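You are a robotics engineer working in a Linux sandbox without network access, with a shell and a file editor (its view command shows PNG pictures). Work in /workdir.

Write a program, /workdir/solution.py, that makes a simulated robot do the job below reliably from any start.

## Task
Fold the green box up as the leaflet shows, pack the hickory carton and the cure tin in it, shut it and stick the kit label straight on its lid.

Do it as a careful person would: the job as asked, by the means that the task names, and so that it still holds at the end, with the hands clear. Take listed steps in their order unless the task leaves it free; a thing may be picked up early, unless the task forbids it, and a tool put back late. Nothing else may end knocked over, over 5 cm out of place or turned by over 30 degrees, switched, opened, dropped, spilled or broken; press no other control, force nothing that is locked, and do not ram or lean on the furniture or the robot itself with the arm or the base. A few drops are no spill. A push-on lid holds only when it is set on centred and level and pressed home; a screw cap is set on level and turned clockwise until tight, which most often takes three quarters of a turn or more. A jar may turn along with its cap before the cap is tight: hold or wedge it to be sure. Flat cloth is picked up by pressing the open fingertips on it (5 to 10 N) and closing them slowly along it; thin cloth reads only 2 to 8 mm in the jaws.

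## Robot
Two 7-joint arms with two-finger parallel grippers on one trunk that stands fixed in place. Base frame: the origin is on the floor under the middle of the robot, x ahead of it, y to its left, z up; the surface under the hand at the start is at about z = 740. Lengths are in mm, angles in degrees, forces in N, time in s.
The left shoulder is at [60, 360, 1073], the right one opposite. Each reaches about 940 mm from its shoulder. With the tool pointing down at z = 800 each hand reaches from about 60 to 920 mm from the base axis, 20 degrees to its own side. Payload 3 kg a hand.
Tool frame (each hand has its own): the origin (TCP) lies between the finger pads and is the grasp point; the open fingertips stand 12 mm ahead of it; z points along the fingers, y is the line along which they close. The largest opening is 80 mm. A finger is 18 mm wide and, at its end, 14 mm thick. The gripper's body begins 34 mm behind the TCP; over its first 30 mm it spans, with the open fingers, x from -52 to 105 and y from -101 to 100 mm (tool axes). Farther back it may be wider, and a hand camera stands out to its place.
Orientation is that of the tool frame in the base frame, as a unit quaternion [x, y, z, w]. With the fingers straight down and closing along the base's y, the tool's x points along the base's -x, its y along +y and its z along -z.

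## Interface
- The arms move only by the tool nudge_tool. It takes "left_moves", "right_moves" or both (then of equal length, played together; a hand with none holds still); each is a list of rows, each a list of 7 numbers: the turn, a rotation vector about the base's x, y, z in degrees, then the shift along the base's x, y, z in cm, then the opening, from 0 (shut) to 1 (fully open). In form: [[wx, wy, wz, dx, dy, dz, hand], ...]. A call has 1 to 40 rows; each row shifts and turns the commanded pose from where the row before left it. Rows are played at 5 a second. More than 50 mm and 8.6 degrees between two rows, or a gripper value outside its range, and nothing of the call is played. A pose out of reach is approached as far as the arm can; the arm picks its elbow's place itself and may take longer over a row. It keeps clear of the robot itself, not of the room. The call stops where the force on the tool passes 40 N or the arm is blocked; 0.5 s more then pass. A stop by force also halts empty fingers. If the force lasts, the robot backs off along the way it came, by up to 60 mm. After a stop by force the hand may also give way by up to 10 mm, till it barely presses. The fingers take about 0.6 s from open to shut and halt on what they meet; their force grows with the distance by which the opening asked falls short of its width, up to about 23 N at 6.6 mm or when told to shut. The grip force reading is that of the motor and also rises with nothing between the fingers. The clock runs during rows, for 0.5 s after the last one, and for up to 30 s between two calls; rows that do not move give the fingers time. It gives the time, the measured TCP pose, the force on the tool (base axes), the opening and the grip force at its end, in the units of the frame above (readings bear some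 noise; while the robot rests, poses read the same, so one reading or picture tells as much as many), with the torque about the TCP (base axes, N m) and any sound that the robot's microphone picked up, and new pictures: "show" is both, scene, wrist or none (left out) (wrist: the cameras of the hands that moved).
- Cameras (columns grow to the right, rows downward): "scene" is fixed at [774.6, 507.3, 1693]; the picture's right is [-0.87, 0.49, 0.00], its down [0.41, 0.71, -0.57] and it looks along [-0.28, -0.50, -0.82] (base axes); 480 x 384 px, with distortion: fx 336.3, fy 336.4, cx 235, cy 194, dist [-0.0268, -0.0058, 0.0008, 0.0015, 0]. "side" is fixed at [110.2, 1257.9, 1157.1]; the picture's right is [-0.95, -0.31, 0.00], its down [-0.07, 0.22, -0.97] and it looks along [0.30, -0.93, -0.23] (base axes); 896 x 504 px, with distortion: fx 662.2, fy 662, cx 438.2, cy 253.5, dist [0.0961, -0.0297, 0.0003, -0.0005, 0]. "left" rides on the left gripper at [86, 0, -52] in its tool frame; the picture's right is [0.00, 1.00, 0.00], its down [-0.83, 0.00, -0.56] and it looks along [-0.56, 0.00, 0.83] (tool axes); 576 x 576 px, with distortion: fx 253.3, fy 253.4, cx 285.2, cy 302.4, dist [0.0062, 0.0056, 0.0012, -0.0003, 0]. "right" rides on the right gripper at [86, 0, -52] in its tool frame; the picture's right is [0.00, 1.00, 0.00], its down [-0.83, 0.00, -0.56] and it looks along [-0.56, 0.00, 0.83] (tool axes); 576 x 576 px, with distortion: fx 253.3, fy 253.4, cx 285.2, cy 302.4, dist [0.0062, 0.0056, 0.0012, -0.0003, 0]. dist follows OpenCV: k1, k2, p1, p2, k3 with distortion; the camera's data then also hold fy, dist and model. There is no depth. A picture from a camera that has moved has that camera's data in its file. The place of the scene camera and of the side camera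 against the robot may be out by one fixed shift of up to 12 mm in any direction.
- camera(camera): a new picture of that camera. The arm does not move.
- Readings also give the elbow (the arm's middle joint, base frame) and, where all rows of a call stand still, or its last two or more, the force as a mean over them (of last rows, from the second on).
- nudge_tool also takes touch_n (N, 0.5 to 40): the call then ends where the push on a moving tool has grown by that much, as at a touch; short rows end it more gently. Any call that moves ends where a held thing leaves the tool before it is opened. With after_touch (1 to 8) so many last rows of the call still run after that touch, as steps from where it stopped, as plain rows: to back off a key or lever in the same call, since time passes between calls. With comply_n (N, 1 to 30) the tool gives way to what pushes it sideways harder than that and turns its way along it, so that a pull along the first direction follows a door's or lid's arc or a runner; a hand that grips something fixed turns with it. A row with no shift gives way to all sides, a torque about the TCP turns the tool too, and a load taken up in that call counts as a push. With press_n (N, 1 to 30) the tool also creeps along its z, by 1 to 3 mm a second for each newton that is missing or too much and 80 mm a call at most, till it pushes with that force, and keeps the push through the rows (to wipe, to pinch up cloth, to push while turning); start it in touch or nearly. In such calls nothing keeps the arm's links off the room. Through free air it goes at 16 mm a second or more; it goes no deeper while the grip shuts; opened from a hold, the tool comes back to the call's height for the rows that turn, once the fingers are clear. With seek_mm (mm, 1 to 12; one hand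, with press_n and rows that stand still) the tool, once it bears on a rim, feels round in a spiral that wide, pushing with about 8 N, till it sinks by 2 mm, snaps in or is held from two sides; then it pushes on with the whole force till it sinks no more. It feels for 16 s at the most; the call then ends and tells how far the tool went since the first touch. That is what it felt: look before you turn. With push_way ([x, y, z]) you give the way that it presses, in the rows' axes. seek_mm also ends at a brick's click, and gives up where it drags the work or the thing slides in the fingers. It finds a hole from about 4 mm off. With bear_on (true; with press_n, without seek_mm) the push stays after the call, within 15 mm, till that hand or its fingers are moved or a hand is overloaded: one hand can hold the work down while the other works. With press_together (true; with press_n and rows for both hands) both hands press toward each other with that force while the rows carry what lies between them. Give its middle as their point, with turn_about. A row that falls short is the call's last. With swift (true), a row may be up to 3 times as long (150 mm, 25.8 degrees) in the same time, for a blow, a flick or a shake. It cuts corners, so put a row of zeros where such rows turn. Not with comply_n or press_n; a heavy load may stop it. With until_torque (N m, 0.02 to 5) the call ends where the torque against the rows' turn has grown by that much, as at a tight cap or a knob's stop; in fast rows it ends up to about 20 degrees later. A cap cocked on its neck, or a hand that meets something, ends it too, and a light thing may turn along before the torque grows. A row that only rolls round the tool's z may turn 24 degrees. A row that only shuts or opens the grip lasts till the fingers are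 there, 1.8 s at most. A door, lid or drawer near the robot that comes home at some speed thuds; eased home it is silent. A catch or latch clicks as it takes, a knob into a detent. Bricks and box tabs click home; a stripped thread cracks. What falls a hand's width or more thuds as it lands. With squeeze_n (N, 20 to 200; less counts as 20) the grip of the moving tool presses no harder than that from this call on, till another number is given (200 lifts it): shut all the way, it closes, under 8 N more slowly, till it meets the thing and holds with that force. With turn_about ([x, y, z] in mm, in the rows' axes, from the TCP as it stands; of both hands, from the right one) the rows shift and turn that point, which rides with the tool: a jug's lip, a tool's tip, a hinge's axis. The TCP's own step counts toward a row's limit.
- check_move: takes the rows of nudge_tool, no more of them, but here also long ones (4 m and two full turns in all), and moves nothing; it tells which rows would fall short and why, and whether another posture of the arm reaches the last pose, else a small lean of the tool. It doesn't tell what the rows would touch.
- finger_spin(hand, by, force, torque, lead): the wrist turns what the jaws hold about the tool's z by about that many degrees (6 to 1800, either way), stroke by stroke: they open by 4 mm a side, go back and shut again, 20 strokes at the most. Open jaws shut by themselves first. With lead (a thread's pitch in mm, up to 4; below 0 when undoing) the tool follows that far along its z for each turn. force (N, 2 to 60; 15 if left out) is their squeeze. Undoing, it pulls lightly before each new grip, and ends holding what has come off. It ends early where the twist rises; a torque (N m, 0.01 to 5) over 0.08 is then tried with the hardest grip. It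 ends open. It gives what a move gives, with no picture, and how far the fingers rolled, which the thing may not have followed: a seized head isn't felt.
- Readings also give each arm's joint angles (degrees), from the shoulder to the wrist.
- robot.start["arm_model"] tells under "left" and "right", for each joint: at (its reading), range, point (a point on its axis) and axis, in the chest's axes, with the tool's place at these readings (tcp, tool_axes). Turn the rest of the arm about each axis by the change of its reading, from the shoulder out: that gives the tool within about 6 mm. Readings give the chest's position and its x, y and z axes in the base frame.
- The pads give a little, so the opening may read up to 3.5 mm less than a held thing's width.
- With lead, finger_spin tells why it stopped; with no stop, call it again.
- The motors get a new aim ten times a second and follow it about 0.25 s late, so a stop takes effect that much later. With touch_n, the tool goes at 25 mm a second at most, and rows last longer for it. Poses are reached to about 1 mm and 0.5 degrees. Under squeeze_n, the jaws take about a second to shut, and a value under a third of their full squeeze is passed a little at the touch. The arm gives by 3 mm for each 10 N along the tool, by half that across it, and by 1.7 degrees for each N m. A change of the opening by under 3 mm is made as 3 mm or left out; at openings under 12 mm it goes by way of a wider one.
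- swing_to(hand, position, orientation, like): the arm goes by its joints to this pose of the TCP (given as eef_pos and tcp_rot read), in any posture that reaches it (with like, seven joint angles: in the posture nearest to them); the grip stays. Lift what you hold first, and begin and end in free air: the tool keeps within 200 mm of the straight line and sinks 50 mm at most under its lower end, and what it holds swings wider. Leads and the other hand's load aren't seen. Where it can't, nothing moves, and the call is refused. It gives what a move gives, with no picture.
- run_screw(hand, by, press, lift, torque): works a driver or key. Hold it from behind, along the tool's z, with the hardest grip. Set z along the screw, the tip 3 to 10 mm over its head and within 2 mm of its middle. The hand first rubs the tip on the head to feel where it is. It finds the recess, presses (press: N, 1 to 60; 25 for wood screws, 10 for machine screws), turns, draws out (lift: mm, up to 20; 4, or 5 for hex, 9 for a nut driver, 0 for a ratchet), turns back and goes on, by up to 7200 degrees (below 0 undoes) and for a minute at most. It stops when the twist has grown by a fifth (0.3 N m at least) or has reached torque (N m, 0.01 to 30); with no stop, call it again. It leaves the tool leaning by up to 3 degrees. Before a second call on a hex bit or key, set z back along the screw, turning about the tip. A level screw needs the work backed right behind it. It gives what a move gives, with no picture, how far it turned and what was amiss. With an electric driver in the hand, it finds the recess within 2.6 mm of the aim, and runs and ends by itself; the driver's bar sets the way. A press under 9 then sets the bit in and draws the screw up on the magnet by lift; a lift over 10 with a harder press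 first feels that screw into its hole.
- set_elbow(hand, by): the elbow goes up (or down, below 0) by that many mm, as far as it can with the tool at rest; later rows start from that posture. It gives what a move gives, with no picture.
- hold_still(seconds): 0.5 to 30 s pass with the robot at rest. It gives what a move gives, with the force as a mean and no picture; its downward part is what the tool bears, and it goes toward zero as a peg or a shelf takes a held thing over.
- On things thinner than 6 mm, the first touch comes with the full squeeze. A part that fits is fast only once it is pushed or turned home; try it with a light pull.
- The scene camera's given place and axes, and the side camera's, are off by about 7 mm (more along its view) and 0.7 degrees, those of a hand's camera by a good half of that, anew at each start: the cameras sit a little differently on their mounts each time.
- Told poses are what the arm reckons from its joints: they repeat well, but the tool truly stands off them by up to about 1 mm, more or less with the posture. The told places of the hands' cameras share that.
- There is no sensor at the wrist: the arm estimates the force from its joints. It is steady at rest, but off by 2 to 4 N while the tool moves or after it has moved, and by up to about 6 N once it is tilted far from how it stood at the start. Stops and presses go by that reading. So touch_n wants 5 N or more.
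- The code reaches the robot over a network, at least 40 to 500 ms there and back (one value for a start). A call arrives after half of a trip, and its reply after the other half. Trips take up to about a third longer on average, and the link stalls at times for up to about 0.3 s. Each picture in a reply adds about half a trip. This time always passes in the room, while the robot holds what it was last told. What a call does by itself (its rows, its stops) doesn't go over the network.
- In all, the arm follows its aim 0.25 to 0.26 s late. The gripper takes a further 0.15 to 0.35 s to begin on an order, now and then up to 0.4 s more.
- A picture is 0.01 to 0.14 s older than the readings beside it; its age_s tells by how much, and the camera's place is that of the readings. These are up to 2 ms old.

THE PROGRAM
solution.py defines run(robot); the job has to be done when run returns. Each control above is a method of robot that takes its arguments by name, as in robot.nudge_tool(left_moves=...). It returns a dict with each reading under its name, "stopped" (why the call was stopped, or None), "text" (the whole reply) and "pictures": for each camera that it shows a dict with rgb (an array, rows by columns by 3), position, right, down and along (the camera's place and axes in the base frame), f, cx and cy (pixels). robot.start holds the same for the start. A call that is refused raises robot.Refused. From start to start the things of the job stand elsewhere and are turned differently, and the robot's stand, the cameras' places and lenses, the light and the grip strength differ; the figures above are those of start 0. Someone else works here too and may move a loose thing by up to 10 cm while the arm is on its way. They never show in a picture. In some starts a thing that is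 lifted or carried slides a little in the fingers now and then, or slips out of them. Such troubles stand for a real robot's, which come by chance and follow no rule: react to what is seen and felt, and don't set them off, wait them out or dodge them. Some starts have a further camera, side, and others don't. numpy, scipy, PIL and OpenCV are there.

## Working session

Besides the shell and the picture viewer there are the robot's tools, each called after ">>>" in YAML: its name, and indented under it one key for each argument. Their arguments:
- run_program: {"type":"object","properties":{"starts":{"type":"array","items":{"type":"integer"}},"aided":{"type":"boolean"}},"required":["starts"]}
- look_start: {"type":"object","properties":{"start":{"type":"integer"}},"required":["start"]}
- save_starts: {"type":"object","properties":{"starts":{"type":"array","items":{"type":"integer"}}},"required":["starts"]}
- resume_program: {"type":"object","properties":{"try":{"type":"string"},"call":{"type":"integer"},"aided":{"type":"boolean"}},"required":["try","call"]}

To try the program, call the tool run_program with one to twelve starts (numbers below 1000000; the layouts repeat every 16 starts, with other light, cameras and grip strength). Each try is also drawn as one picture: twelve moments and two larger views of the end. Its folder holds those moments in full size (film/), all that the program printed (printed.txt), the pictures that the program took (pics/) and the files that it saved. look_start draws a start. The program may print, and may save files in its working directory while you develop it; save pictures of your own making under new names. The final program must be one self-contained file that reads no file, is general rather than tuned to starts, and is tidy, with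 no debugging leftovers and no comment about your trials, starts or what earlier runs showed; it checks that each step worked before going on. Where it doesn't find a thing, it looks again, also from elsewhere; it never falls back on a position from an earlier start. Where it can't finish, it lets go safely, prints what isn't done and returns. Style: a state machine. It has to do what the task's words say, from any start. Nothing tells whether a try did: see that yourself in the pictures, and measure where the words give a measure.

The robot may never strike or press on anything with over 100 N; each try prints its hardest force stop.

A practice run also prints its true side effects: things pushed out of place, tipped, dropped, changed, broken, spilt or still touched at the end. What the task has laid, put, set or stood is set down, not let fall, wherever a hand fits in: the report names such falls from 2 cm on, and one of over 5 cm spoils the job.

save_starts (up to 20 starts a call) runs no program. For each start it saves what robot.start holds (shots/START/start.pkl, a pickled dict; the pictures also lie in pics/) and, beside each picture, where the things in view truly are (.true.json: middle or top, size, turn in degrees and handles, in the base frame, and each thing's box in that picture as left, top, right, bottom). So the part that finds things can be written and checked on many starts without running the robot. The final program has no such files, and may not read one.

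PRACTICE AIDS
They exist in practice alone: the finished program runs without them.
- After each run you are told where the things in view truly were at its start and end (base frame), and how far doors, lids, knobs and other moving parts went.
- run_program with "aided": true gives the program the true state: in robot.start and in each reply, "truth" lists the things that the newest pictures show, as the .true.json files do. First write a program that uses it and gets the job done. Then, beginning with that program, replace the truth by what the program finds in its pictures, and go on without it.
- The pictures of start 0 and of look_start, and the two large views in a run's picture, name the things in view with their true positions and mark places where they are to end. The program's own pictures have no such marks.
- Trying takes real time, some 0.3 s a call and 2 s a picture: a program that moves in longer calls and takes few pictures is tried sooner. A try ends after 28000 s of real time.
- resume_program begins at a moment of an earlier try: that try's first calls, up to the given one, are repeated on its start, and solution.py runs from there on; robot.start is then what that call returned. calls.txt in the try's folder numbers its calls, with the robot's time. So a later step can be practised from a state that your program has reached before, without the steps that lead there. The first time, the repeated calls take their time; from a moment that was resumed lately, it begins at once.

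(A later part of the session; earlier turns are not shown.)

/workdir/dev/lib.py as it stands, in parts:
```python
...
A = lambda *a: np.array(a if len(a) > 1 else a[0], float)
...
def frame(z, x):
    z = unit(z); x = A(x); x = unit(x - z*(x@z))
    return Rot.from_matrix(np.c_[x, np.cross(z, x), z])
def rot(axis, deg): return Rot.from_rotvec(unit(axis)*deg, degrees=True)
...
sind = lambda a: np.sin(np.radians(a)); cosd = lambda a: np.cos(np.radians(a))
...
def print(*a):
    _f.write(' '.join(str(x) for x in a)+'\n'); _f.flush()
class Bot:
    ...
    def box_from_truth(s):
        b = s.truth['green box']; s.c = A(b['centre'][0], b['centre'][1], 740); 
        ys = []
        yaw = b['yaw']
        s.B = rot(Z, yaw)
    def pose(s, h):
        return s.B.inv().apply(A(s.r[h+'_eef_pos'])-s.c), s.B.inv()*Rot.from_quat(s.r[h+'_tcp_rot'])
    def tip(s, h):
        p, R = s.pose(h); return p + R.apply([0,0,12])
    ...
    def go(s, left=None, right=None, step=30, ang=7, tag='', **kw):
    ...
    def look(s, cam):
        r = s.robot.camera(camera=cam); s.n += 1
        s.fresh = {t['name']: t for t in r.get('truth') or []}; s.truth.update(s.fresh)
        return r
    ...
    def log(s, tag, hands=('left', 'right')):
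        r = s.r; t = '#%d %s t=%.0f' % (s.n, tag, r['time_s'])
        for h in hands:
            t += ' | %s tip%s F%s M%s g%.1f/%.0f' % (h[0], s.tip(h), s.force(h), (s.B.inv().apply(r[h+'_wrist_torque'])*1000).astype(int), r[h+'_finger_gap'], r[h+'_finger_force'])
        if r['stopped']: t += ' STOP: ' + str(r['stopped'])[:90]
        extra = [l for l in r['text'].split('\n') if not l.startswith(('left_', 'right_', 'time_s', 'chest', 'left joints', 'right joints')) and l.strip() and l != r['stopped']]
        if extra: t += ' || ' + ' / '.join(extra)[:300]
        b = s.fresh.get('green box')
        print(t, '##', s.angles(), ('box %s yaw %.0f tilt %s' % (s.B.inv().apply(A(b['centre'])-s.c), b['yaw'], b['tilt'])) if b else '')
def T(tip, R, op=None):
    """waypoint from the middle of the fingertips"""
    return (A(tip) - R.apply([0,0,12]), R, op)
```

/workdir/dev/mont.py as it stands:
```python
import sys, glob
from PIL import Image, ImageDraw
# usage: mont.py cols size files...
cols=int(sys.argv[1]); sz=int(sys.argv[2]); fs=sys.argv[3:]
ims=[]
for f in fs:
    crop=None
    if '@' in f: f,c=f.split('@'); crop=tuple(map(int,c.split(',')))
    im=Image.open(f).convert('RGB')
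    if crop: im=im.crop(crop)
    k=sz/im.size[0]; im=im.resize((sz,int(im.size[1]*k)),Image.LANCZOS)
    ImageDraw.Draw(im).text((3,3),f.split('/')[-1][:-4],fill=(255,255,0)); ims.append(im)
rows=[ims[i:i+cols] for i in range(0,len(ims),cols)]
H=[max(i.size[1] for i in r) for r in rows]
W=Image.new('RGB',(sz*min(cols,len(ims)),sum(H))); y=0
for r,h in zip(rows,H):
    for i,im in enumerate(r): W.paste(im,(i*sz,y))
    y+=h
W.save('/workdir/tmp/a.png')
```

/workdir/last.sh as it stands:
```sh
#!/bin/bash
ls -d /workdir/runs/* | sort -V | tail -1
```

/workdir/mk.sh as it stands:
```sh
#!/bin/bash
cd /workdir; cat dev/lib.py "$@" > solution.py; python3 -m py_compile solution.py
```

```bash
cd /workdir; R=$(./last.sh); echo $R; cat $R/log.txt; ls $R/pics;  python3 dev/mont.py 2 800 $(ls $R/pics/*_side.png | tail -1) $(ls $R/pics/*_scene.png | tail -1)
```

```text
/workdir/runs/008_start1
time_s: 17.2
left_eef_pos: [533.1, 10.1, 755.4]
left_tcp_rot: [0.999, 0.032, 0.002, 0.0]
left_force: [-5.9, 5.6, 26.1]
left_still pressing with: 25
left_wrist_torque: [-0.2, 0.14, 0.19]
left_finger_gap: 80.1
left_finger_force: 0.0
left_joint angles: [17.0, 40.0, 18.1, 115.4, -25.2, 28.2, -122.8]
left_elbow: [303.9, 259.1, 1265.0]
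right_eef_pos: [348.7, -30.8, 752.6]
right_tcp_rot: [-0.029, 1.0, -0.001, 0.004]
right_force: [-1.4, -1.0, 0.5]
right_wrist_torque: [0.09, 0.07, -0.12]
right_finger_gap: 0.0
right_finger_force: 34.3
right_joint angles: [36.5, 25.3, 7.9, 145.4, -22.5, 9.9, 62.5]
right_elbow: [221.1, -226.9, 1323.8]
right hand out of reach, approached as far as the arm can: row 1 (row 1: the arm would meet the robot's body; short by 0.0 mm and 0.0 degrees)
right joints allow a turn about the tool's z of: [30.0, -10.0]
chest position: [-0.6, -0.1, 1073.0]
chest axes: [[1.0, 0.0, 0.0006], [0.0, 1.0, -0.0001], [-0.0006, 0.0001, 1.0]]
[[0, 0, 0, 0.5, 0, 0, 0]] right hand would fall short: row 1 (row 1: the arm would meet the other arm; short by 4.0 mm and 0.0 degrees; no clear posture reaches the last pose from here; it does with the tool turned by [10.0, 11.0, 0.0] degrees about the base axes)
[[0, 0, 0, -0.5, 0, 0, 0]] every row is in reach
[[0, 0, 0, 0, 0.5, 0, 0]] right hand would fall short: row 1 (row 1: the arm would meet the other arm; short by 4.0 mm and 0.0 degrees; no clear posture reaches the last pose from here; it does with the tool turned by [10.0, 11.0, 0.0] degrees about the base axes)
[[0, 0, 0, 0, -0.5, 0, 0]] every row is in reach
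[[0, 0, 0, 0, 0, 0.5, 0]] every row is in reach
[[0, 0, 0, 0, 0, 5, 0]] right hand would fall short: row 1 (row 1: the arm would meet the other arm; short by 20.0 mm and 0.0 degrees; no clear posture reaches the last pose from here; it does with the tool turned by [15.0, 1.0, 0.0] degrees about the base axes)
019_side.json
019_side.png
020_scene.json
020_scene.png
021_left.json
021_left.png
```

```bash
cd /workdir; cat > dev/e4.py <<'EOF'
def run(robot):
    b = Bot(robot); b.box_from_truth(); b.B = rot(Z, -86.7)
    RL = rot(Y,-25)*frame(-Z, X); RR = rot(X, 4)*frame(-Z, X)
    v0 = -131.6+40-5
    b.go(left=[T((-80,0,120), RL, 1)], right=[T((85,v0,120), RR, 1)], step=45)
    b.go(left=[T((-80,0,14), RL, 1)], right=[T((85,v0,12), RR, 1)], step=45)
    b.go(right=[T((85,v0,-5), RR, 1)], step=2, touch_n=5, tag='touch table')
    z0 = b.tip('right')[2]
    b.go(right=[T((85,v0,z0+0.5), RR, 1)], tag='up')
    b.go(left=[T((-80,0,-5), RL, 1)], step=2, touch_n=5, tag='touch card')
    b.go(left=[(None,)]*5, press_n=28, push_way=[0,0,-1], bear_on=True, tag='bear')
    w = [float(x) for x in b.B.apply(Y)]
    b.go(right=[T((85,v0+5,z0+0.5), RR, 1)], tag='edge')
    b.go(right=[(None,)]*3, press_n=10, push_way=w, tag='press')
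    for k in range(8):
        p, R = b.pose('right')
        b.go(right=[(p+A(0,0.4*k,4), RR)], step=1.5, press_n=10, push_way=w, tag='lift')
    b.look('right')
EOF
./mk.sh dev/e4.py
```

```text
(no output)
```

>>> run_program:
  starts: [1]
  aided: true

```text
start 1: the program ran to its end; ended at 23 s after 17 calls; force stops 0; side effects: ck box is still touched; picture: runs/009_start1/film.png
truly, at the start (base frame, mm): green box middle [488.0, 8.0, 741.0], turned -87.0 degrees; hickory carton middle [673.0, 294.0, 750.0], turned -88.0 degrees; green box inside top [492.0, 8.0, 743.0], turned -87.0 degrees; cure tin middle [503.0, 460.0, 750.0], turned -61.0 degrees; kit label middle [603.0, -306.0, 815.0], turned -118.0 degrees; label feeder middle [626.0, -318.0, 777.0], turned -118.0 degrees; green box left inner wall middle [476.0, 220.0, 741.0], turned to 0.0 degrees (shut 90.0, open 0.0); green box left wall top middle [478.0, 185.0, 741.0], turned to 0.0 degrees (shut 90.0, open 0.0); green box right back ear middle [594.0, -121.0, 741.0], turned to 0.0 degrees (shut 90.0, open 0.0); green box right lid wing middle [693.0, -102.0, 741.0], turned to 0.0 degrees (shut 90.0, open 0.0); green box left outer wall middle [480.0, 149.0, 741.0], turned to 0.0 degrees (shut 90.0, open 0.0); green box right inner wall middle [501.0, -204.0, 741.0], turned to 0.0 degrees (shut 90.0, open 0.0); green box right wall top middle [499.0, -169.0, 741.0], turned to 0.0 degrees (shut 90.0, open 0.0); green box left front ear middle [383.0, 137.0, 741.0], turned to -0.0 degrees (shut 90.0, open 0.0); green box right outer wall middle [497.0, -133.0, 741.0], turned to 0.0 degrees (shut 90.0, open 0.0); green box left back ear middle [578.0, 148.0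, 741.0], turned to 0.0 degrees (shut 90.0, open 0.0)
truly, at the end (base frame, mm): green box middle [491.0, 9.0, 741.0], turned -86.0 degrees; hickory carton middle [673.0, 294.0, 750.0], turned -88.0 degrees; green box inside top [495.0, 9.0, 743.0], turned -86.0 degrees; cure tin middle [503.0, 460.0, 750.0], turned -61.0 degrees; kit label middle [603.0, -306.0, 815.0], turned -118.0 degrees; green box left outer wall middle [481.0, 149.0, 741.0], turned to 0.0 degrees (shut 90.0, open 0.0); green box right outer wall middle [501.0, -132.0, 742.0], turned to 0.0 degrees (shut 90.0, open 0.0); green box left wall top middle [478.0, 185.0, 742.0], turned to -0.0 degrees (shut 90.0, open 0.0); green box right front ear middle [403.0, -133.0, 742.0], turned to 0.0 degrees (shut 90.0, open 0.0); green box right wall top middle [504.0, -168.0, 742.0], turned to 0.0 degrees (shut 90.0, open 0.0); green box left back ear middle [578.0, 150.0, 742.0], turned to 0.0 degrees (shut 90.0, open 0.0); green box left front ear middle [384.0, 136.0, 742.0], turned to 0.0 degrees (shut 90.0, open 0.0); green box front wall middle [392.0, 1.0, 742.0], turned to 0.9 degrees (shut 90.0, open 0.0); green box left inner wall middle [475.0, 220.0, 742.0], turned to -0.0 degrees (shut 90.0, open 0.0); green box back wall middle [590.0, 16.0, 742.0], turned to 0.0 degrees (shut 90.0, open 0.0); green box right inner wall middle [507.0, -203.0, 742.0], turned to 0.0 degrees (shut 90.0, open 0.0)
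truly, parts that move: green box left inner wall turns from 90 (shut) to 0 (open) degrees: 0 at the start, 0 to 0 on the way, -0 at the end; green box left wall top turns from 90 (shut) to 0 (open) degrees: 0 at the start, 0 to 0 on the way, -0 at the end; green box right back ear turns from 90 (shut) to 0 (open) degrees: 0 at the start, 0 to 0 on the way, 0 at the end; green box right lid wing turns from 90 (shut) to 0 (open) degrees: 0 at the start, 0 to 0 on the way, 0 at the end; green box left outer wall turns from 90 (shut) to 0 (open) degrees: 0 at the start, 0 to 0 on the way, 0 at the end; green box right inner wall turns from 90 (shut) to 0 (open) degrees: 0 at the start, 0 to 0 on the way, 0 at the end; green box right wall top turns from 90 (shut) to 0 (open) degrees: 0 at the start, 0 to 0 on the way, 0 at the end; green box left front ear turns from 90 (shut) to 0 (open) degrees: -0 at the start, -0 to -0 on the way, 0 at the end
```

```bash
cd /workdir; R=$(./last.sh); cat $R/log.txt
```

```text
#1  t=4 | l tip[-79.9 -0.6 119.1] F[-0.4 -0.7 2.2] M[-34 -78 -100] g80.1/0 | r tip[84.5 -97.3 119.4] F[0.6 -0.1 1.2] M[-112 126 -100] g80.1/0 ## - box [0.0 0.0 1.0] yaw -87 tilt 0
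#2  t=5 | l tip[-80.1 0.8 14.6] F[-1.4 0.6 1.0] M[101 -156 -100] g80.1/0 | r tip[85.2 -96.7 11.6] F[1.6 0.1 1.4] M[-71 324 50] g80.1/0 ## - box [0.0 0.0 1.0] yaw -87 tilt 0
#3 touch table t=7 | r tip[85.0 -96.6 3.7] F[1.5 -0.6 2.3] M[-90 175 -50] g80.1/0 STOP: stopped in row 7 (right hand): the force on the tool changed by as much as was asked; the  ## - box [0.0 0.0 1.0] yaw -87 tilt 0
#4 up t=8 | r tip[85.2 -96.7 4.1] F[1.8 -0.9 1.7] M[60 176 -40] g80.1/0 ## - box [0.0 0.0 1.0] yaw -87 tilt 0
#5 touch card t=9 | l tip[-79.6 0.7 7.2] F[-0.9 -0.7 2.4] M[139 -18 0] g80.1/0 STOP: stopped in row 6 (left hand): the force on the tool changed by as much as was asked; the c ## - box [0.0 0.0 1.0] yaw -87 tilt 0
#6 bear t=11 | l tip[-79.6 0.7 6.7] F[0.1 -4.0 28.7] M[-24 91 80] g79.8/0 ## - box [0.0 0.0 1.0] yaw -87 tilt 0
#7 edge t=12 | r tip[85.2 -91.2 4.8] F[1.0 -1.5 0.3] M[170 170 -130] g80.1/0 ## - box [0.0 0.0 1.0] yaw -87 tilt 0
#8 press t=13 | r tip[85.2 -89.7 4.4] F[2.0 -5.8 2.3] M[-35 82 -70] g80.1/0 ## - box [0.1 1.0 1.0] yaw -86 tilt 0
#9 lift t=14 | r tip[85.8 -87.6 7.1] F[3.5 -7.4 0.9] M[-98 25 -60] g80.1/0 ## F=2 box [-0.9 2.1 1.0] yaw -86 tilt 0
#10 lift t=15 | r tip[84.8 -82.7 12.0] F[0.3 -0.9 -0.3] M[-68 23 -100] g80.1/0 ## F=1 box [-0.8 3.1 1.0] yaw -86 tilt 0
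#11 lift t=16 | r tip[85.3 -75.9 16.5] F[0.3 -1.1 0.0] M[-37 52 -80] g80.1/0 ## F=1 box [-0.8 3.1 1.0] yaw -86 tilt 0
#12 lift t=18 | r tip[85.4 -67.6 19.8] F[-0.3 -1.2 0.1] M[-64 93 -80] g80.1/0 ## F=1 box [-0.8 3.1 1.0] yaw -86 tilt 0
#13 lift t=19 | r tip[85.6 -58.8 24.4] F[1.0 0.2 0.8] M[-255 84 -80] g80.1/0 ## F=1 box [-0.8 3.1 1.0] yaw -86 tilt 0
#14 lift t=20 | r tip[85.2 -45.8 28.4] F[0.9 -0.3 0.6] M[-40 162 -110] g80.1/0 ## F=1 box [-0.8 3.1 1.0] yaw -86 tilt 0
#15 lift t=21 | r tip[85.6 -30.9 32.4] F[0.4 -0.6 0.8] M[-116 66 -80] g80.1/0 ## F=1 box [-0.8 3.1 1.0] yaw -86 tilt 0
#16 lift t=23 | r tip[85.4 -15.8 35.7] F[0.8 0.5 0.5] M[-172 130 -150] g80.1/0 ## F=1 box [-0.8 3.1 1.0] yaw -86 tilt 0
```

```bash
cd /workdir; cat >> dev/lib.py <<'EOF'
def part(b, name):
    t = b.truth['green box '+name]
    return b.B.inv().apply(A(t['pivot'])-b.c), b.B.inv().apply(t['axis']), t['now']
EOF
cat > dev/e4.py <<'EOF'
def run(robot):
    b = Bot(robot); b.box_from_truth(); b.B = rot(Z, -86.7)
    RL = rot(Y,-25)*frame(-Z, X)
    U = 75
    b.go(left=[T((-80,0,120), RL, 1)], right=[T((U,-150,120), frame(-Z, X), 0)], step=45)
    b.go(left=[T((-80,0,14), RL, 1)], step=45)
    b.go(left=[T((-80,0,-5), RL, 1)], step=2, touch_n=5, tag='touch card')
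    b.go(left=[(None,)]*5, press_n=28, push_way=[0,0,-1], bear_on=True, tag='bear')
    for name, RR, op, off in (('outer', frame(-Z, X), 0, (0,13.5,0)), ('xface', frame(-Z,-Y), 0, (0,9,0)), ('pad', rot(X,2.6)*frame(-Z,X), 1, (0,-40,-1.8))):
        off = A(off)
        pv, ax, now = part(b, 'front wall')
        vh = pv[1] + ax[1]/ax[0]*(U-pv[0])
        print(name, pv, ax*100, now, vh)
        P = lambda a, r: A(U, vh-r*cosd(a), 0.5+r*sind(a))-off
        b.go(right=[T(P(0,70)+60*Z, RR, op), T(P(0,70)+6*Z, RR, op)], step=45)
        b.go(right=[T(P(0,70)-6*Z, RR, op)], step=2, touch_n=5, tag='touch table')
        dz = b.tip('right')[2] - P(0,70)[2]
        b.go(right=[T(P(0,70)+dz*Z, RR, op), T(P(0,63)+dz*Z, RR, op)], step=4, tag='push')
        b.go(right=[T(P(a,62.5)+dz*Z, RR, op) for a in (4,8,12,16,20)], tag='arc')
        b.go(right=[(None,)]*5, tag='wait')
        b.go(right=[T(P(a,62.5)+dz*Z, RR, op) for a in (25,30,35,40)], tag='arc')
        b.go(right=[T(P(40,62.5)-35*Y, RR, op)], tag='away')
EOF
./mk.sh dev/e4.py
```

```text
(no output)
```

>>> run_program:
  starts: [1]
  aided: true

```text
start 1: the program ran to its end; ended at 42 s after 25 calls; force stops 1, the hardest at 40 N; side effects: ck box is still touched; picture: runs/010_start1/film.png
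truly, at the start (base frame, mm): green box middle [488.0, 8.0, 741.0], turned -87.0 degrees; hickory carton middle [673.0, 294.0, 750.0], turned -88.0 degrees; green box inside top [492.0, 8.0, 743.0], turned -87.0 degrees; cure tin middle [503.0, 460.0, 750.0], turned -61.0 degrees; kit label middle [603.0, -306.0, 815.0], turned -118.0 degrees; label feeder middle [626.0, -318.0, 777.0], turned -118.0 degrees; green box left inner wall middle [476.0, 220.0, 741.0], turned to 0.0 degrees (shut 90.0, open 0.0); green box left wall top middle [478.0, 185.0, 741.0], turned to 0.0 degrees (shut 90.0, open 0.0); green box right back ear middle [594.0, -121.0, 741.0], turned to 0.0 degrees (shut 90.0, open 0.0); green box right lid wing middle [693.0, -102.0, 741.0], turned to 0.0 degrees (shut 90.0, open 0.0); green box left outer wall middle [480.0, 149.0, 741.0], turned to 0.0 degrees (shut 90.0, open 0.0); green box right inner wall middle [501.0, -204.0, 741.0], turned to 0.0 degrees (shut 90.0, open 0.0); green box right wall top middle [499.0, -169.0, 741.0], turned to 0.0 degrees (shut 90.0, open 0.0); green box left front ear middle [383.0, 137.0, 741.0], turned to -0.0 degrees (shut 90.0, open 0.0); green box right outer wall middle [497.0, -133.0, 741.0], turned to 0.0 degrees (shut 90.0, open 0.0); green box left back ear middle [578.0, 148.0, 741.0], turned to 0.0 degrees (shut 90.0, open 0.0)
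truly, at the end (base frame, mm): green box middle [495.0, 9.0, 742.0], turned -85.0 degrees; hickory carton middle [673.0, 294.0, 750.0], turned -88.0 degrees; green box inside top [499.0, 9.0, 743.0], turned -85.0 degrees; cure tin middle [503.0, 460.0, 750.0], turned -61.0 degrees; kit label middle [603.0, -306.0, 815.0], turned -118.0 degrees; green box left outer wall middle [483.0, 149.0, 742.0], turned to 0.0 degrees (shut 90.0, open 0.0); green box right front ear middle [409.0, -134.0, 742.0], turned to 0.0 degrees (shut 90.0, open 0.0); green box front wall middle [396.0, 1.0, 742.0], turned to 0.5 degrees (shut 90.0, open 0.0); green box left wall top middle [480.0, 185.0, 742.0], turned to -0.0 degrees (shut 90.0, open 0.0); green box left front ear middle [386.0, 135.0, 742.0], turned to 0.0 degrees (shut 90.0, open 0.0); green box left back ear middle [581.0, 151.0, 742.0], turned to 0.0 degrees (shut 90.0, open 0.0); green box left inner wall middle [477.0, 220.0, 742.0], turned to -0.0 degrees (shut 90.0, open 0.0); green box back wall middle [594.0, 17.0, 742.0], turned to -0.0 degrees (shut 90.0, open 0.0); green box right outer wall middle [507.0, -132.0, 742.0], turned to 0.0 degrees (shut 90.0, open 0.0); green box right wall top middle [510.0, -167.0, 742.0], turned to 0.0 degrees (shut 90.0, open 0.0); green box right inner wall middle [512.0, -203.0, 742.0], turned to -0.0 degrees (shut 90.0, open 0.0)
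truly, parts that move: green box left inner wall turns from 90 (shut) to 0 (open) degrees: 0 at the start, 0 to 0 on the way, -0 at the end; green box left wall top turns from 90 (shut) to 0 (open) degrees: 0 at the start, 0 to 0 on the way, -0 at the end; green box right back ear turns from 90 (shut) to 0 (open) degrees: 0 at the start, 0 to 0 on the way, 0 at the end; green box right lid wing turns from 90 (shut) to 0 (open) degrees: 0 at the start, 0 to 0 on the way, 0 at the end; green box left outer wall turns from 90 (shut) to 0 (open) degrees: 0 at the start, 0 to 0 on the way, 0 at the end; green box right inner wall turns from 90 (shut) to 0 (open) degrees: 0 at the start, 0 to 0 on the way, -0 at the end; green box right wall top turns from 90 (shut) to 0 (open) degrees: 0 at the start, 0 to 0 on the way, 0 at the end; green box left front ear turns from 90 (shut) to 0 (open) degrees: -0 at the start, -0 to -0 on the way, 0 at the end
```

```bash
cd /workdir; R=$(./last.sh); cat $R/log.txt | sed 's/STOP: stopped in.*; the/TOUCH/'
```

```text
#1  t=4 | l tip[-80.6 -0.7 119.6] F[-0.2 -0.6 1.8] M[34 -102 -70] g80.1/0 | r tip[74.7 -151.5 119.3] F[0.9 0.3 1.5] M[-210 172 -170] g0.0/34 ## - box [0.0 0.0 1.0] yaw -87 tilt 0
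#2  t=5 | l tip[-79.4 0.5 13.8] F[-2.1 -0.3 2.2] M[159 -189 -30] g80.1/0 ## - box [0.0 0.0 1.0] yaw -87 tilt 0
#3 touch card t=7 | l tip[-80.1 0.6 7.1] F[-1.9 -0.9 2.7] M[288 -206 -130] g80.1/0 TOUCH c ## - box [0.1 1.0 2.0] yaw -87 tilt 0
#4 bear t=8 | l tip[-80.0 0.7 6.6] F[-2.2 -5.5 26.5] M[61 -153 -90] g80.1/0 ## - box [0.1 1.0 1.0] yaw -87 tilt 0
outer [0.2 -66.1 1.0] [-100.2 -0.2 0.0] 0.0 -65.94634674682439
#5  t=10 | r tip[74.9 -149.7 6.6] F[1.4 -0.3 1.2] M[-68 204 -110] g0.0/34 ## - box [0.1 1.0 1.0] yaw -87 tilt 0
#6 touch table t=11 | r tip[74.7 -149.6 0.7] F[1.5 -0.2 0.8] M[-107 226 -180] g0.0/34 TOUCH  ## - box [0.1 1.0 1.0] yaw -87 tilt 0
#7 push t=12 | r tip[75.7 -143.5 0.5] F[1.4 -4.5 1.4] M[-77 44 -190] g0.0/34 ## - box [0.1 1.0 1.0] yaw -87 tilt 0
#8 arc t=14 | r tip[74.7 -136.6 22.1] F[0.8 -0.4 0.3] M[-132 137 -230] g0.0/33 ## - box [0.1 2.0 1.0] yaw -86 tilt 0
#9 wait t=16 | r tip[74.9 -136.8 21.9] F[0.8 -0.7 0.2] M[-112 136 -240] g0.0/34 ## - box [0.1 2.0 1.0] yaw -86 tilt 0
#10 arc t=17 | r tip[74.9 -127.3 41.2] F[1.0 -0.3 0.2] M[-134 107 -160] g0.0/34 ## - box [0.1 2.0 1.0] yaw -86 tilt 0
#11 away t=18 | r tip[74.6 -162.3 40.5] F[1.5 0.4 -0.2] M[-167 229 -200] g0.0/35 ## - box [0.1 2.0 1.0] yaw -86 tilt 0
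xface [0.3 -64.1 1.0] [-100.2 -1.2 0.0] 0.1 -63.20612689078126
#12  t=22 | r tip[73.9 -142.6 5.7] F[0.8 -0.0 1.6] M[-96 235 -120] g0.0/34 ## - box [0.1 2.0 1.0] yaw -86 tilt 0
#13 touch table t=23 | r tip[75.1 -142.6 0.4] F[1.0 1.2 0.5] M[-274 105 -50] g10.1/0 STOP: stopped in row 5 (right hand): the force on the tool passed its limit at 40 N (the reading || stops so far: 1, the hardest at 40 N ## - box [0.1 2.0 1.0] yaw -86 tilt 0
#14 push t=24 | r tip[74.8 -135.3 0.6] F[1.1 -0.4 0.9] M[-125 87 -50] g0.0/0 || stops so far: 1, the hardest at 40 N ## - box [-0.8 4.1 2.0] yaw -86 tilt 0
#15 arc t=26 | r tip[75.6 -130.7 21.3] F[1.0 0.0 -0.1] M[-99 186 -170] g0.0/0 || stops so far: 1, the hardest at 40 N ## F=1 box [-0.8 4.1 1.0] yaw -86 tilt 0
#16 wait t=27 | r tip[75.6 -130.8 21.2] F[1.0 0.0 0.0] M[-99 186 -170] g0.0/0 || stops so far: 1, the hardest at 40 N ## F=1 box [-0.8 4.1 1.0] yaw -86 tilt 0
#17 arc t=29 | r tip[75.4 -120.2 40.9] F[1.1 1.2 -0.3] M[-332 139 -160] g0.0/0 || stops so far: 1, the hardest at 40 N ## F=1 box [-0.8 4.1 1.0] yaw -86 tilt 0
#18 away t=30 | r tip[74.2 -154.5 40.2] F[0.4 1.3 0.2] M[-259 185 -160] g0.0/0 || stops so far: 1, the hardest at 40 N ## F=1 box [-0.8 4.1 1.0] yaw -86 tilt 0
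pad [0.4 -62.1 1.0] [-100.3 -2.2 0.0] 0.9 -60.46905252695852
#19  t=33 | r tip[75.2 -90.5 8.1] F[1.0 0.0 1.0] M[-151 148 -30] g79.8/0 || stops so far: 1, the hardest at 40 N ## F=1 box [-0.7 5.0 1.0] yaw -86 tilt 0
#20 touch table t=35 | r tip[75.6 -90.5 2.9] F[0.8 -0.0 1.3] M[-148 208 30] g79.8/0 TOUCH  || stops so far: 1, the hardest at 40 N ## F=1 box [-0.7 5.0 2.0] yaw -86 tilt 0
#21 push t=36 | r tip[74.9 -83.1 3.1] F[0.8 0.2 0.4] M[-177 230 10] g79.8/1 || stops so far: 1, the hardest at 40 N ## - box [-0.6 7.0 1.0] yaw -85 tilt 0
#22 arc t=38 | r tip[75.0 -79.4 24.3] F[1.0 -0.8 -0.3] M[-15 81 -130] g79.8/0 || stops so far: 1, the hardest at 40 N ## - box [-0.6 7.0 2.0] yaw -85 tilt 0
#23 wait t=39 | r tip[75.1 -79.6 24.3] F[0.8 -0.6 -0.5] M[-17 51 -140] g79.8/0 || stops so far: 1, the hardest at 40 N ## - box [-0.6 7.0 2.0] yaw -85 tilt 0
#24 arc t=40 | r tip[74.2 -68.3 42.7] F[2.2 -1.0 -0.5] M[0 330 -190] g79.8/0 || stops so far: 1, the hardest at 40 N ## - box [-0.6 7.0 2.0] yaw -85 tilt 0
#25 away t=42 | r tip[76.0 -103.2 42.6] F[0.2 -0.7 0.2] M[-66 244 -100] g79.8/0 || stops so far: 1, the hardest at 40 N ## - box [-0.6 7.0 2.0] yaw -85 tilt 0
```

```bash
cd /workdir; python3 - <<'EOF'
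s=open('dev/lib.py').read()
s=s.replace("t += ' STOP: ' + str(r['stopped'])[:90]","t += ' TOUCH' if 'as much as was asked' in r['stopped'] else ' STOP: ' + str(r['stopped'])[:200]")
s=s.replace("'left joints', 'right joints')","'left joints', 'right joints', 'stops so far')")
open('dev/lib.py','w').write(s)
EOF
cat > dev/e6.py <<'EOF'
def run(robot):
    b = Bot(robot); b.box_from_truth(); b.B = rot(Z, -86.7)
    RL = rot(Y,-25)*frame(-Z, X)
    U = 85
    b.go(left=[T((0,50,120), RL, 1)], right=[T((200,-150,120), frame(-Z, X), 1)], step=45)
    b.go(left=[T((0,50,14), RL, 1)], step=45)
    b.go(left=[T((0,50,-5), RL, 1)], step=2, touch_n=5, tag='touch card')
    b.go(left=[(None,)]*3, press_n=8, push_way=[0,0,-1], tag='press')
    p, R = b.pose('left')
    b.go(left=[(p-75*Y,)], step=8, press_n=8, push_way=[0,0,-1], tag='drag')
    p, R = b.pose('left')
    b.go(left=[(p+20*Z,)], tag='up')
    b.box_from_truth()
    b.go(left=[T((-80,10,30), RL, 1), T((-80,10,12), RL, 1)], step=45)
    b.go(left=[T((-80,10,-5), RL, 1)], step=2, touch_n=5, tag='touch card')
    b.go(left=[(None,)]*5, press_n=28, push_way=[0,0,-1], bear_on=True, tag='bear')
    RR = frame(-Z, X)
    b.go(right=[T((U,-190,100), RR, 0)], step=45, show='both')
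    b.look('side')
EOF
./mk.sh dev/e6.py
```

```text
(no output)
```

>>> run_program:
  starts: [1]
  aided: true

```text
start 1: the program ran to its end; ended at 18 s after 11 calls; force stops 0; side effects: ck box is still touched; picture: runs/011_start1/film.png
truly, at the start (base frame, mm): green box middle [488.0, 8.0, 741.0], turned -87.0 degrees; hickory carton middle [673.0, 294.0, 750.0], turned -88.0 degrees; green box inside top [492.0, 8.0, 743.0], turned -87.0 degrees; cure tin middle [503.0, 460.0, 750.0], turned -61.0 degrees; kit label middle [603.0, -306.0, 815.0], turned -118.0 degrees; label feeder middle [626.0, -318.0, 777.0], turned -118.0 degrees; green box left inner wall middle [476.0, 220.0, 741.0], turned to 0.0 degrees (shut 90.0, open 0.0); green box left wall top middle [478.0, 185.0, 741.0], turned to 0.0 degrees (shut 90.0, open 0.0); green box right back ear middle [594.0, -121.0, 741.0], turned to 0.0 degrees (shut 90.0, open 0.0); green box right lid wing middle [693.0, -102.0, 741.0], turned to 0.0 degrees (shut 90.0, open 0.0); green box left outer wall middle [480.0, 149.0, 741.0], turned to 0.0 degrees (shut 90.0, open 0.0); green box right inner wall middle [501.0, -204.0, 741.0], turned to 0.0 degrees (shut 90.0, open 0.0); green box right wall top middle [499.0, -169.0, 741.0], turned to 0.0 degrees (shut 90.0, open 0.0); green box left front ear middle [383.0, 137.0, 741.0], turned to -0.0 degrees (shut 90.0, open 0.0); green box right outer wall middle [497.0, -133.0, 741.0], turned to 0.0 degrees (shut 90.0, open 0.0); green box left back ear middle [578.0, 148.0, 741.0], turned to 0.0 degrees (shut 90.0, open 0.0)
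truly, at the end (base frame, mm): green box middle [454.0, 5.0, 741.0], turned -86.0 degrees; hickory carton middle [673.0, 294.0, 750.0], turned -88.0 degrees; green box inside top [458.0, 6.0, 743.0], turned -86.0 degrees; cure tin middle [503.0, 460.0, 750.0], turned -61.0 degrees; kit label middle [603.0, -306.0, 815.0], turned -118.0 degrees; green box left outer wall middle [445.0, 146.0, 741.0], turned to 0.0 degrees (shut 90.0, open 0.0); green box left wall top middle [443.0, 182.0, 741.0], turned to 0.0 degrees (shut 90.0, open 0.0); green box left back ear middle [543.0, 146.0, 742.0], turned to 0.0 degrees (shut 90.0, open 0.0); green box left front ear middle [348.0, 133.0, 742.0], turned to 0.0 degrees (shut 90.0, open 0.0); green box back wall middle [553.0, 12.0, 741.0], turned to 0.0 degrees (shut 90.0, open 0.0); green box left inner wall middle [440.0, 217.0, 742.0], turned to -0.0 degrees (shut 90.0, open 0.0); green box front wall middle [356.0, -1.0, 742.0], turned to 0.0 degrees (shut 90.0, open 0.0); green box right front ear middle [366.0, -136.0, 742.0], turned to 0.0 degrees (shut 90.0, open 0.0); green box left lid wing middle [644.0, 139.0, 742.0], turned to 0.0 degrees (shut 90.0, open 0.0); green box lid middle [650.0, 18.0, 741.0], turned to -0.0 degrees (shut 90.0, open 0.0); green box right outer wall middle [463.0, -135.0, 742.0], turned to 0.0 degrees (shut 90.0, open 0.0)
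truly, parts that move: green box left inner wall turns from 90 (shut) to 0 (open) degrees: 0 at the start, 0 to 0 on the way, -0 at the end; green box left wall top turns from 90 (shut) to 0 (open) degrees: 0 at the start, 0 to 0 on the way, 0 at the end; green box right back ear turns from 90 (shut) to 0 (open) degrees: 0 at the start, 0 to 0 on the way, 0 at the end; green box right lid wing turns from 90 (shut) to 0 (open) degrees: 0 at the start, 0 to 0 on the way, 0 at the end; green box left outer wall turns from 90 (shut) to 0 (open) degrees: 0 at the start, 0 to 0 on the way, 0 at the end; green box right inner wall turns from 90 (shut) to 0 (open) degrees: 0 at the start, 0 to 0 on the way, 0 at the end; green box right wall top turns from 90 (shut) to 0 (open) degrees: 0 at the start, 0 to 0 on the way, 0 at the end; green box left front ear turns from 90 (shut) to 0 (open) degrees: -0 at the start, -0 to -0 on the way, 0 at the end
```

```bash
cd /workdir; R=$(./last.sh); cat $R/log.txt; python3 dev/mont.py 2 700 $(ls $R/pics/*_side.png | tail -1) $(ls $R/pics/*_right.png | tail -1)
```

```text
#1  t=3 | l tip[-0.1 50.0 120.4] F[-0.3 -0.9 1.7] M[143 -118 -150] g80.1/0 | r tip[201.0 -149.7 119.4] F[0.4 -0.0 1.3] M[-194 101 -110] g80.1/0 ## - box [0.0 0.0 1.0] yaw -87 tilt 0
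#2  t=5 | l tip[-0.0 50.4 13.8] F[-1.3 0.6 0.8] M[-57 -136 -130] g80.1/0 ## - box [0.0 0.0 1.0] yaw -87 tilt 0
#3 touch card t=6 | l tip[-0.2 50.3 7.2] F[-1.6 0.3 3.7] M[-35 -98 -40] g80.1/0 TOUCH ## - box [0.0 0.0 1.0] yaw -87 tilt 0
#4 press t=7 | l tip[-0.1 50.2 7.1] F[-1.4 -0.7 7.2] M[-35 -98 -20] g80.1/0 ## - box [0.1 1.0 1.0] yaw -87 tilt 0
#5 drag t=10 | l tip[-0.6 -24.0 7.2] F[-1.7 2.2 7.8] M[-47 -137 -100] g79.8/0 ## - box [1.0 -34.1 1.0] yaw -86 tilt 0
#6 up t=11 | l tip[-0.5 -25.3 24.1] F[-0.5 0.2 -0.1] M[-16 -109 -200] g80.1/0 ## - box [1.0 -34.1 1.0] yaw -86 tilt 0
#7  t=12 | l tip[-79.8 9.9 11.9] F[-1.3 -0.1 4.0] M[27 -182 -39] g80.1/0 ## - box [0.0 0.0 1.0] yaw -86 tilt 0
#8 touch card t=14 | l tip[-79.7 10.1 7.3] F[-0.7 -0.1 4.2] M[69 135 -139] g80.1/0 TOUCH ## - box [0.0 0.0 1.0] yaw -86 tilt 0
#9 bear t=15 | l tip[-79.5 10.2 6.6] F[-1.3 -4.7 26.2] M[0 150 -29] g79.8/0 ## - box [0.0 0.0 1.0] yaw -86 tilt 0
#10  t=17 | r tip[85.2 -189.3 99.8] F[1.5 0.2 1.3] M[-159 301 -79] g0.0/33 ## - box [0.0 0.0 1.0] yaw -86 tilt 0
```

View /workdir/tmp/a.png

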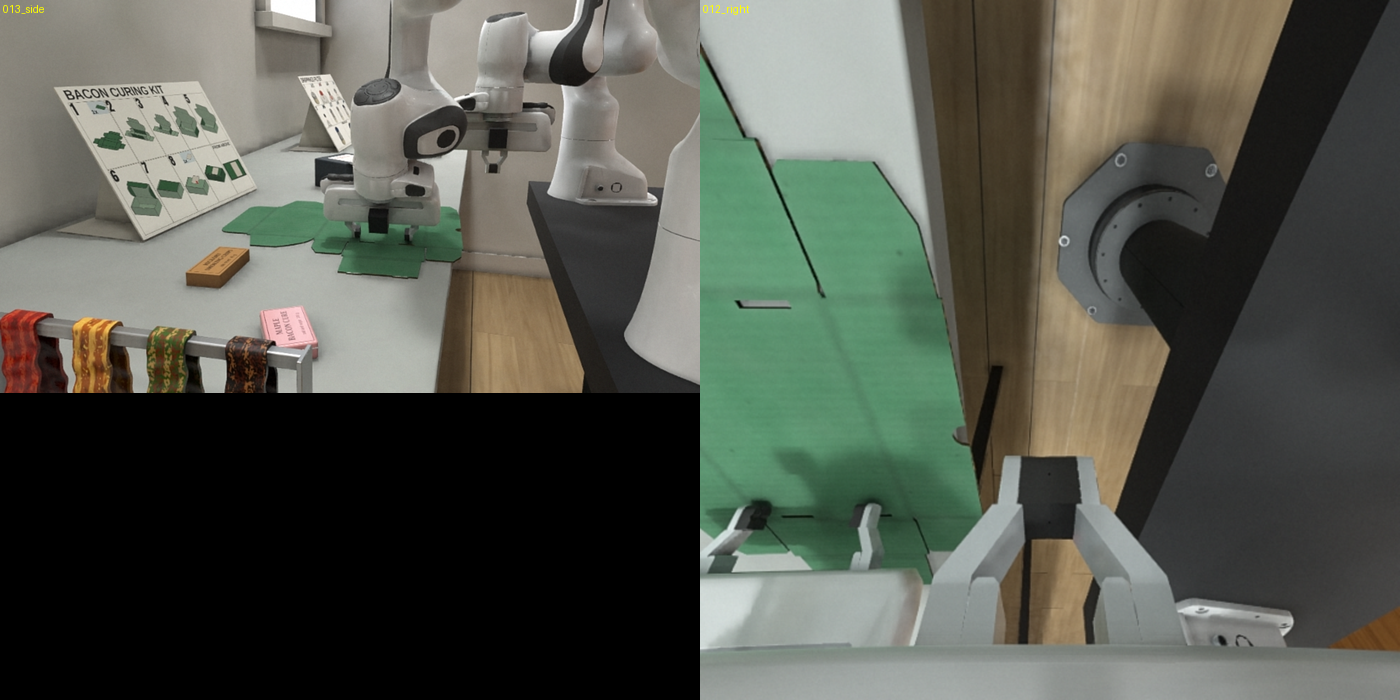

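```bash
cd /workdir; cat > dev/e6.py <<'EOF'
def run(robot):
    b = Bot(robot); b.c = A(454,5,740); b.B = rot(Z, -86.3)
    p, R = b.pose('left')
    b.go(left=[(p+20*Z,)], right=[T((220,-150,120), frame(-Z, X), 0)], tag='up')
    for RL, op, name in ((frame(-Z, X), 1, 'flat'), (frame(-Z, X), 0, 'flat shut'), (rot(X,15)*frame(-Z, X), 1, 'pad edge lower? no outer'),):
        b.go(left=[T((0,60,40), RL, op), T((0,60,8 if 'flat' in name else 25), RL, op)], step=45)
        b.go(left=[T((0,60,-5), RL, op)], step=2, touch_n=5, tag='touch '+name)
        b.go(left=[(None,)]*3, press_n=20, push_way=[0,0,-1], tag='press')
        for d in (-10, -10, 10, -10):
            p, R = b.pose('left')
            b.go(left=[(p+d*Y,)], step=3, press_n=20, push_way=[0,0,-1], tag='drag')
        p, R = b.pose('left')
        b.go(left=[(p+25*Z,)], tag='up')
    RR = frame(-Z, X)
    b.go(right=[T((290,-20,120), RR, 0), T((290,-20,8), RR, 0)], step=45)
    b.go(right=[T((290,-20,-5), RR, 0)], step=2, touch_n=5, tag='touch table')
    for d in (0, -10, -10, 10, 10):
        p, R = b.pose('right')
        b.go(right=[(p+d*Y,)], step=3, press_n=20, push_way=[0,0,-1], tag='drag')
    p, R = b.pose('right')
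    b.go(right=[(p+100*Z,)], tag='up')
EOF
./mk.sh dev/e6.py
```

```text
(no output)
```

>>> resume_program:
  try: "011_start1"
  call: 6
  aided: true

```text
start 1: the program ran to its end; ended at 56 s after 33 calls; force stops 2, the hardest at 40 N; side effects: none; picture: runs/012_start1/film.png
truly, at the start (base frame, mm): green box middle [488.0, 8.0, 741.0], turned -87.0 degrees; hickory carton middle [673.0, 294.0, 750.0], turned -88.0 degrees; green box inside top [492.0, 8.0, 743.0], turned -87.0 degrees; cure tin middle [503.0, 460.0, 750.0], turned -61.0 degrees; kit label middle [603.0, -306.0, 815.0], turned -118.0 degrees; label feeder middle [626.0, -318.0, 777.0], turned -118.0 degrees; green box left inner wall middle [476.0, 220.0, 741.0], turned to 0.0 degrees (shut 90.0, open 0.0); green box left wall top middle [478.0, 185.0, 741.0], turned to 0.0 degrees (shut 90.0, open 0.0); green box right back ear middle [594.0, -121.0, 741.0], turned to 0.0 degrees (shut 90.0, open 0.0); green box right lid wing middle [693.0, -102.0, 741.0], turned to 0.0 degrees (shut 90.0, open 0.0); green box left outer wall middle [480.0, 149.0, 741.0], turned to 0.0 degrees (shut 90.0, open 0.0); green box right inner wall middle [501.0, -204.0, 741.0], turned to 0.0 degrees (shut 90.0, open 0.0); green box right wall top middle [499.0, -169.0, 741.0], turned to 0.0 degrees (shut 90.0, open 0.0); green box left front ear middle [383.0, 137.0, 741.0], turned to -0.0 degrees (shut 90.0, open 0.0); green box right outer wall middle [497.0, -133.0, 741.0], turned to 0.0 degrees (shut 90.0, open 0.0); green box left back ear middle [578.0, 148.0, 741.0], turned to 0.0 degrees (shut 90.0, open 0.0)
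truly, at the end (base frame, mm): green box middle [410.0, -1.0, 741.0], turned -86.0 degrees; hickory carton middle [673.0, 294.0, 750.0], turned -88.0 degrees; green box inside top [414.0, 0.0, 743.0], turned -86.0 degrees; cure tin middle [503.0, 460.0, 750.0], turned -61.0 degrees; kit label middle [603.0, -306.0, 815.0], turned -118.0 degrees; green box back wall middle [509.0, 6.0, 742.0], turned to 0.0 degrees (shut 90.0, open 0.0); green box lid middle [606.0, 12.0, 742.0], turned to -0.0 degrees (shut 90.0, open 0.0); green box right inner wall middle [424.0, -212.0, 742.0], turned to -0.0 degrees (shut 90.0, open 0.0); green box left back ear middle [499.0, 140.0, 742.0], turned to 0.0 degrees (shut 90.0, open 0.0); green box right back ear middle [517.0, -129.0, 742.0], turned to 0.0 degrees (shut 90.0, open 0.0); green box right wall top middle [422.0, -177.0, 742.0], turned to 0.0 degrees (shut 90.0, open 0.0); green box left outer wall middle [401.0, 140.0, 742.0], turned to 0.0 degrees (shut 90.0, open 0.0); green box right outer wall middle [420.0, -141.0, 742.0], turned to 0.0 degrees (shut 90.0, open 0.0); green box left lid wing middle [600.0, 133.0, 742.0], turned to 0.0 degrees (shut 90.0, open 0.0); green box right lid wing middle [616.0, -109.0, 742.0], turned to 0.0 degrees (shut 90.0, open 0.0); green box front wall middle [312.0, -7.0, 742.0], turned to 0.0 degrees (shut 90.0, open 0.0)
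truly, parts that move: green box left inner wall turns from 90 (shut) to 0 (open) degrees: 0 at the start, 0 to 0 on the way, 0 at the end; green box left wall top turns from 90 (shut) to 0 (open) degrees: 0 at the start, 0 to 0 on the way, -0 at the end; green box right back ear turns from 90 (shut) to 0 (open) degrees: 0 at the start, 0 to 0 on the way, 0 at the end; green box right lid wing turns from 90 (shut) to 0 (open) degrees: 0 at the start, 0 to 0 on the way, 0 at the end; green box left outer wall turns from 90 (shut) to 0 (open) degrees: 0 at the start, 0 to 0 on the way, 0 at the end; green box right inner wall turns from 90 (shut) to 0 (open) degrees: 0 at the start, 0 to 0 on the way, -0 at the end; green box right wall top turns from 90 (shut) to 0 (open) degrees: 0 at the start, 0 to 0 on the way, 0 at the end; green box left front ear turns from 90 (shut) to 0 (open) degrees: -0 at the start, -0 to -0 on the way, 0 at the end
```

```bash
cd /workdir; R=$(./last.sh); echo $R; cat $R/log.txt
```

```text
/workdir/runs/012_start1
#1 up t=14 | l tip[-1.0 8.8 44.7] F[-0.1 0.3 0.8] M[67 -34 -300] g80.1/0 | r tip[219.9 -150.4 120.4] F[0.7 0.4 0.9] M[-201 143 -160] g0.0/33 ## - box [0.0 0.0 1.0] yaw -86 tilt 0
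#2  t=16 | l tip[-0.6 61.0 8.6] F[-2.5 0.7 0.6] M[45 -684 150] g80.1/0 ## - box [0.0 0.0 1.0] yaw -86 tilt 0
#3 touch flat t=17 | l tip[0.4 60.3 3.5] F[-2.6 -0.1 0.6] M[52 -434 -10] g80.1/0 TOUCH ## - box [0.0 0.0 2.0] yaw -86 tilt 0
#4 press t=19 | l tip[0.6 60.8 3.1] F[-7.3 -4.2 20.9] M[-31 -338 60] g79.4/0 ## - box [0.0 0.0 1.0] yaw -86 tilt 0
#5 drag t=20 | l tip[0.5 55.5 3.3] F[-5.7 8.0 18.5] M[-271 -483 100] g79.8/0 ## - box [0.7 -4.1 1.0] yaw -86 tilt 0
#6 drag t=21 | l tip[1.0 46.2 3.3] F[-4.4 10.8 21.4] M[-593 -352 -160] g79.8/0 ## - box [1.2 -12.1 1.0] yaw -86 tilt 0
#7 drag t=23 | l tip[1.5 49.4 3.4] F[-5.2 -7.1 20.1] M[-279 -442 20] g80.1/0 ## - box [1.4 -9.1 1.0] yaw -86 tilt 0
#8 drag t=24 | l tip[1.0 45.9 3.4] F[-3.5 10.3 20.0] M[-488 -429 -80] g79.8/0 ## - box [1.2 -12.1 1.0] yaw -86 tilt 0
#9 up t=25 | l tip[-1.0 40.3 18.0] F[-1.6 -0.6 2.2] M[76 -516 -10] g80.1/0 ## - box [1.2 -13.1 2.0] yaw -86 tilt 0
#10  t=26 | l tip[1.4 59.8 8.5] F[-1.7 1.2 4.2] M[-38 -438 90] g0.0/31 ## - box [1.2 -13.1 2.0] yaw -86 tilt 0
#11 touch flat shut t=28 | l tip[-0.0 60.4 3.5] F[-1.0 1.1 3.9] M[-70 -466 110] g0.0/31 TOUCH ## - box [1.2 -13.1 1.0] yaw -86 tilt 0
#12 press t=29 | l tip[0.2 60.6 3.4] F[-5.4 -3.9 19.8] M[-126 -412 90] g0.0/31 ## - box [1.2 -12.1 2.0] yaw -86 tilt 0
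#13 drag t=30 | l tip[0.9 54.7 3.5] F[-3.9 7.7 18.6] M[-82 -345 -10] g0.0/31 ## - box [1.9 -17.2 2.0] yaw -86 tilt 0
#14 drag t=32 | l tip[1.7 44.6 3.4] F[-3.5 8.0 19.3] M[-189 -148 -50] g0.0/31 ## - box [2.3 -26.2 2.0] yaw -86 tilt 0
#15 drag t=33 | l tip[2.9 48.9 3.3] F[-3.8 -7.3 19.5] M[-2 -350 10] g0.0/30 ## - box [3.6 -22.3 2.0] yaw -86 tilt 0
#16 drag t=34 | l tip[2.0 44.6 3.3] F[-1.3 7.7 19.5] M[-48 -127 -50] g0.0/31 ## - box [2.3 -26.2 2.0] yaw -86 tilt 0
#17 up t=35 | l tip[0.2 40.3 18.5] F[-0.8 0.3 1.6] M[-59 -306 -70] g0.0/31 ## - box [2.2 -27.2 1.0] yaw -86 tilt 0
#18  t=36 | l tip[0.6 60.0 25.9] F[-1.6 0.6 1.6] M[-63 -356 -110] g80.1/0 ## - box [2.2 -27.2 1.0] yaw -86 tilt 0
#19 touch pad edge lower? no outer t=38 | l tip[1.1 59.6 17.2] F[-3.5 0.5 3.1] M[-3 -520 -90] g80.1/0 TOUCH ## - box [2.2 -27.2 1.0] yaw -86 tilt 0
#20 press t=40 | l tip[1.3 59.7 14.7] F[-5.4 0.6 16.6] M[-922 -311 40] g79.4/0 ## - box [2.2 -27.2 1.0] yaw -86 tilt 0
#21 drag t=41 | l tip[0.8 53.9 14.4] F[-4.3 9.1 19.8] M[-871 -464 -290] g78.8/0 ## - box [2.9 -32.3 1.0] yaw -86 tilt 0
#22 drag t=42 | l tip[1.2 43.0 14.7] F[-3.0 8.9 21.1] M[-1027 -234 -70] g78.8/0 ## - box [3.3 -42.3 1.0] yaw -86 tilt 0
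#23 drag t=44 | l tip[2.5 45.9 13.5] F[-3.7 -8.0 18.8] M[-1137 -227 -130] g80.1/0 ## - box [3.4 -40.3 1.0] yaw -86 tilt 0
#24 drag t=45 | l tip[2.0 43.5 14.3] F[-1.2 7.5 19.6] M[-735 -373 -60] g78.8/0 ## - box [3.3 -42.3 1.0] yaw -86 tilt 0
#25 up t=46 | l tip[0.9 39.2 29.6] F[-0.1 0.1 -0.3] M[62 -274 -50] g80.1/0 ## - box [3.1 -44.3 1.0] yaw -86 tilt 0
#26  t=48 | r tip[290.9 -18.5 27.7] F[1.1 0.4 1.7] M[-156 220 -230] g10.1/0 STOP: stopped in row 7 (right hand): the force on the tool passed its limit at 40 N (the readings are from after the stop); the commanded pose is now the measured one ## - box [3.1 -44.3 1.0] yaw -86 tilt 0
#27 touch table t=49 | r tip[290.6 -18.0 27.5] F[1.1 -1.4 2.7] M[147 271 -170] g0.0/0 TOUCH ## - box [3.1 -44.3 1.0] yaw -86 tilt 0
#28 drag t=50 | r tip[290.8 -17.3 26.2] F[0.1 0.8 8.5] M[616 80 -70] g0.0/0 ## - box [3.1 -44.3 1.0] yaw -86 tilt 0
#29 drag t=51 | r tip[290.3 -28.8 16.7] F[-0.1 -0.6 1.2] M[17 269 20] g0.0/0 ## - box [3.1 -44.3 1.0] yaw -86 tilt 0
#30 drag t=53 | r tip[290.3 -38.6 3.8] F[0.9 -0.3 1.0] M[-130 299 -30] g0.0/0 ## - box [3.1 -44.3 1.0] yaw -86 tilt 0
#31 drag t=54 | r tip[290.0 -37.7 0.2] F[0.8 0.6 0.5] M[-140 299 -170] g0.0/0 STOP: stopped in row 2 (right hand): the force on the tool passed its limit at 40 N (the readings are from after the stop); the commanded pose is now the measured one ## - box [3.1 -44.3 1.0] yaw -86 tilt 0
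#32 drag t=55 | r tip[290.2 -37.5 0.4] F[0.2 0.3 0.2] M[-86 55 -200] g0.0/0 STOP: stopped in row 2 (left hand): the arm was blocked (arm near the other arm); the commanded pose is now the measured one ## - box [3.1 -44.3 1.0] yaw -86 tilt 0
#33 up t=56 | r tip[290.3 -37.4 99.8] F[0.9 -0.5 -2.6] M[10 169 -160] g0.0/0 ## - box [3.1 -44.3 1.0] yaw -86 tilt 0
```

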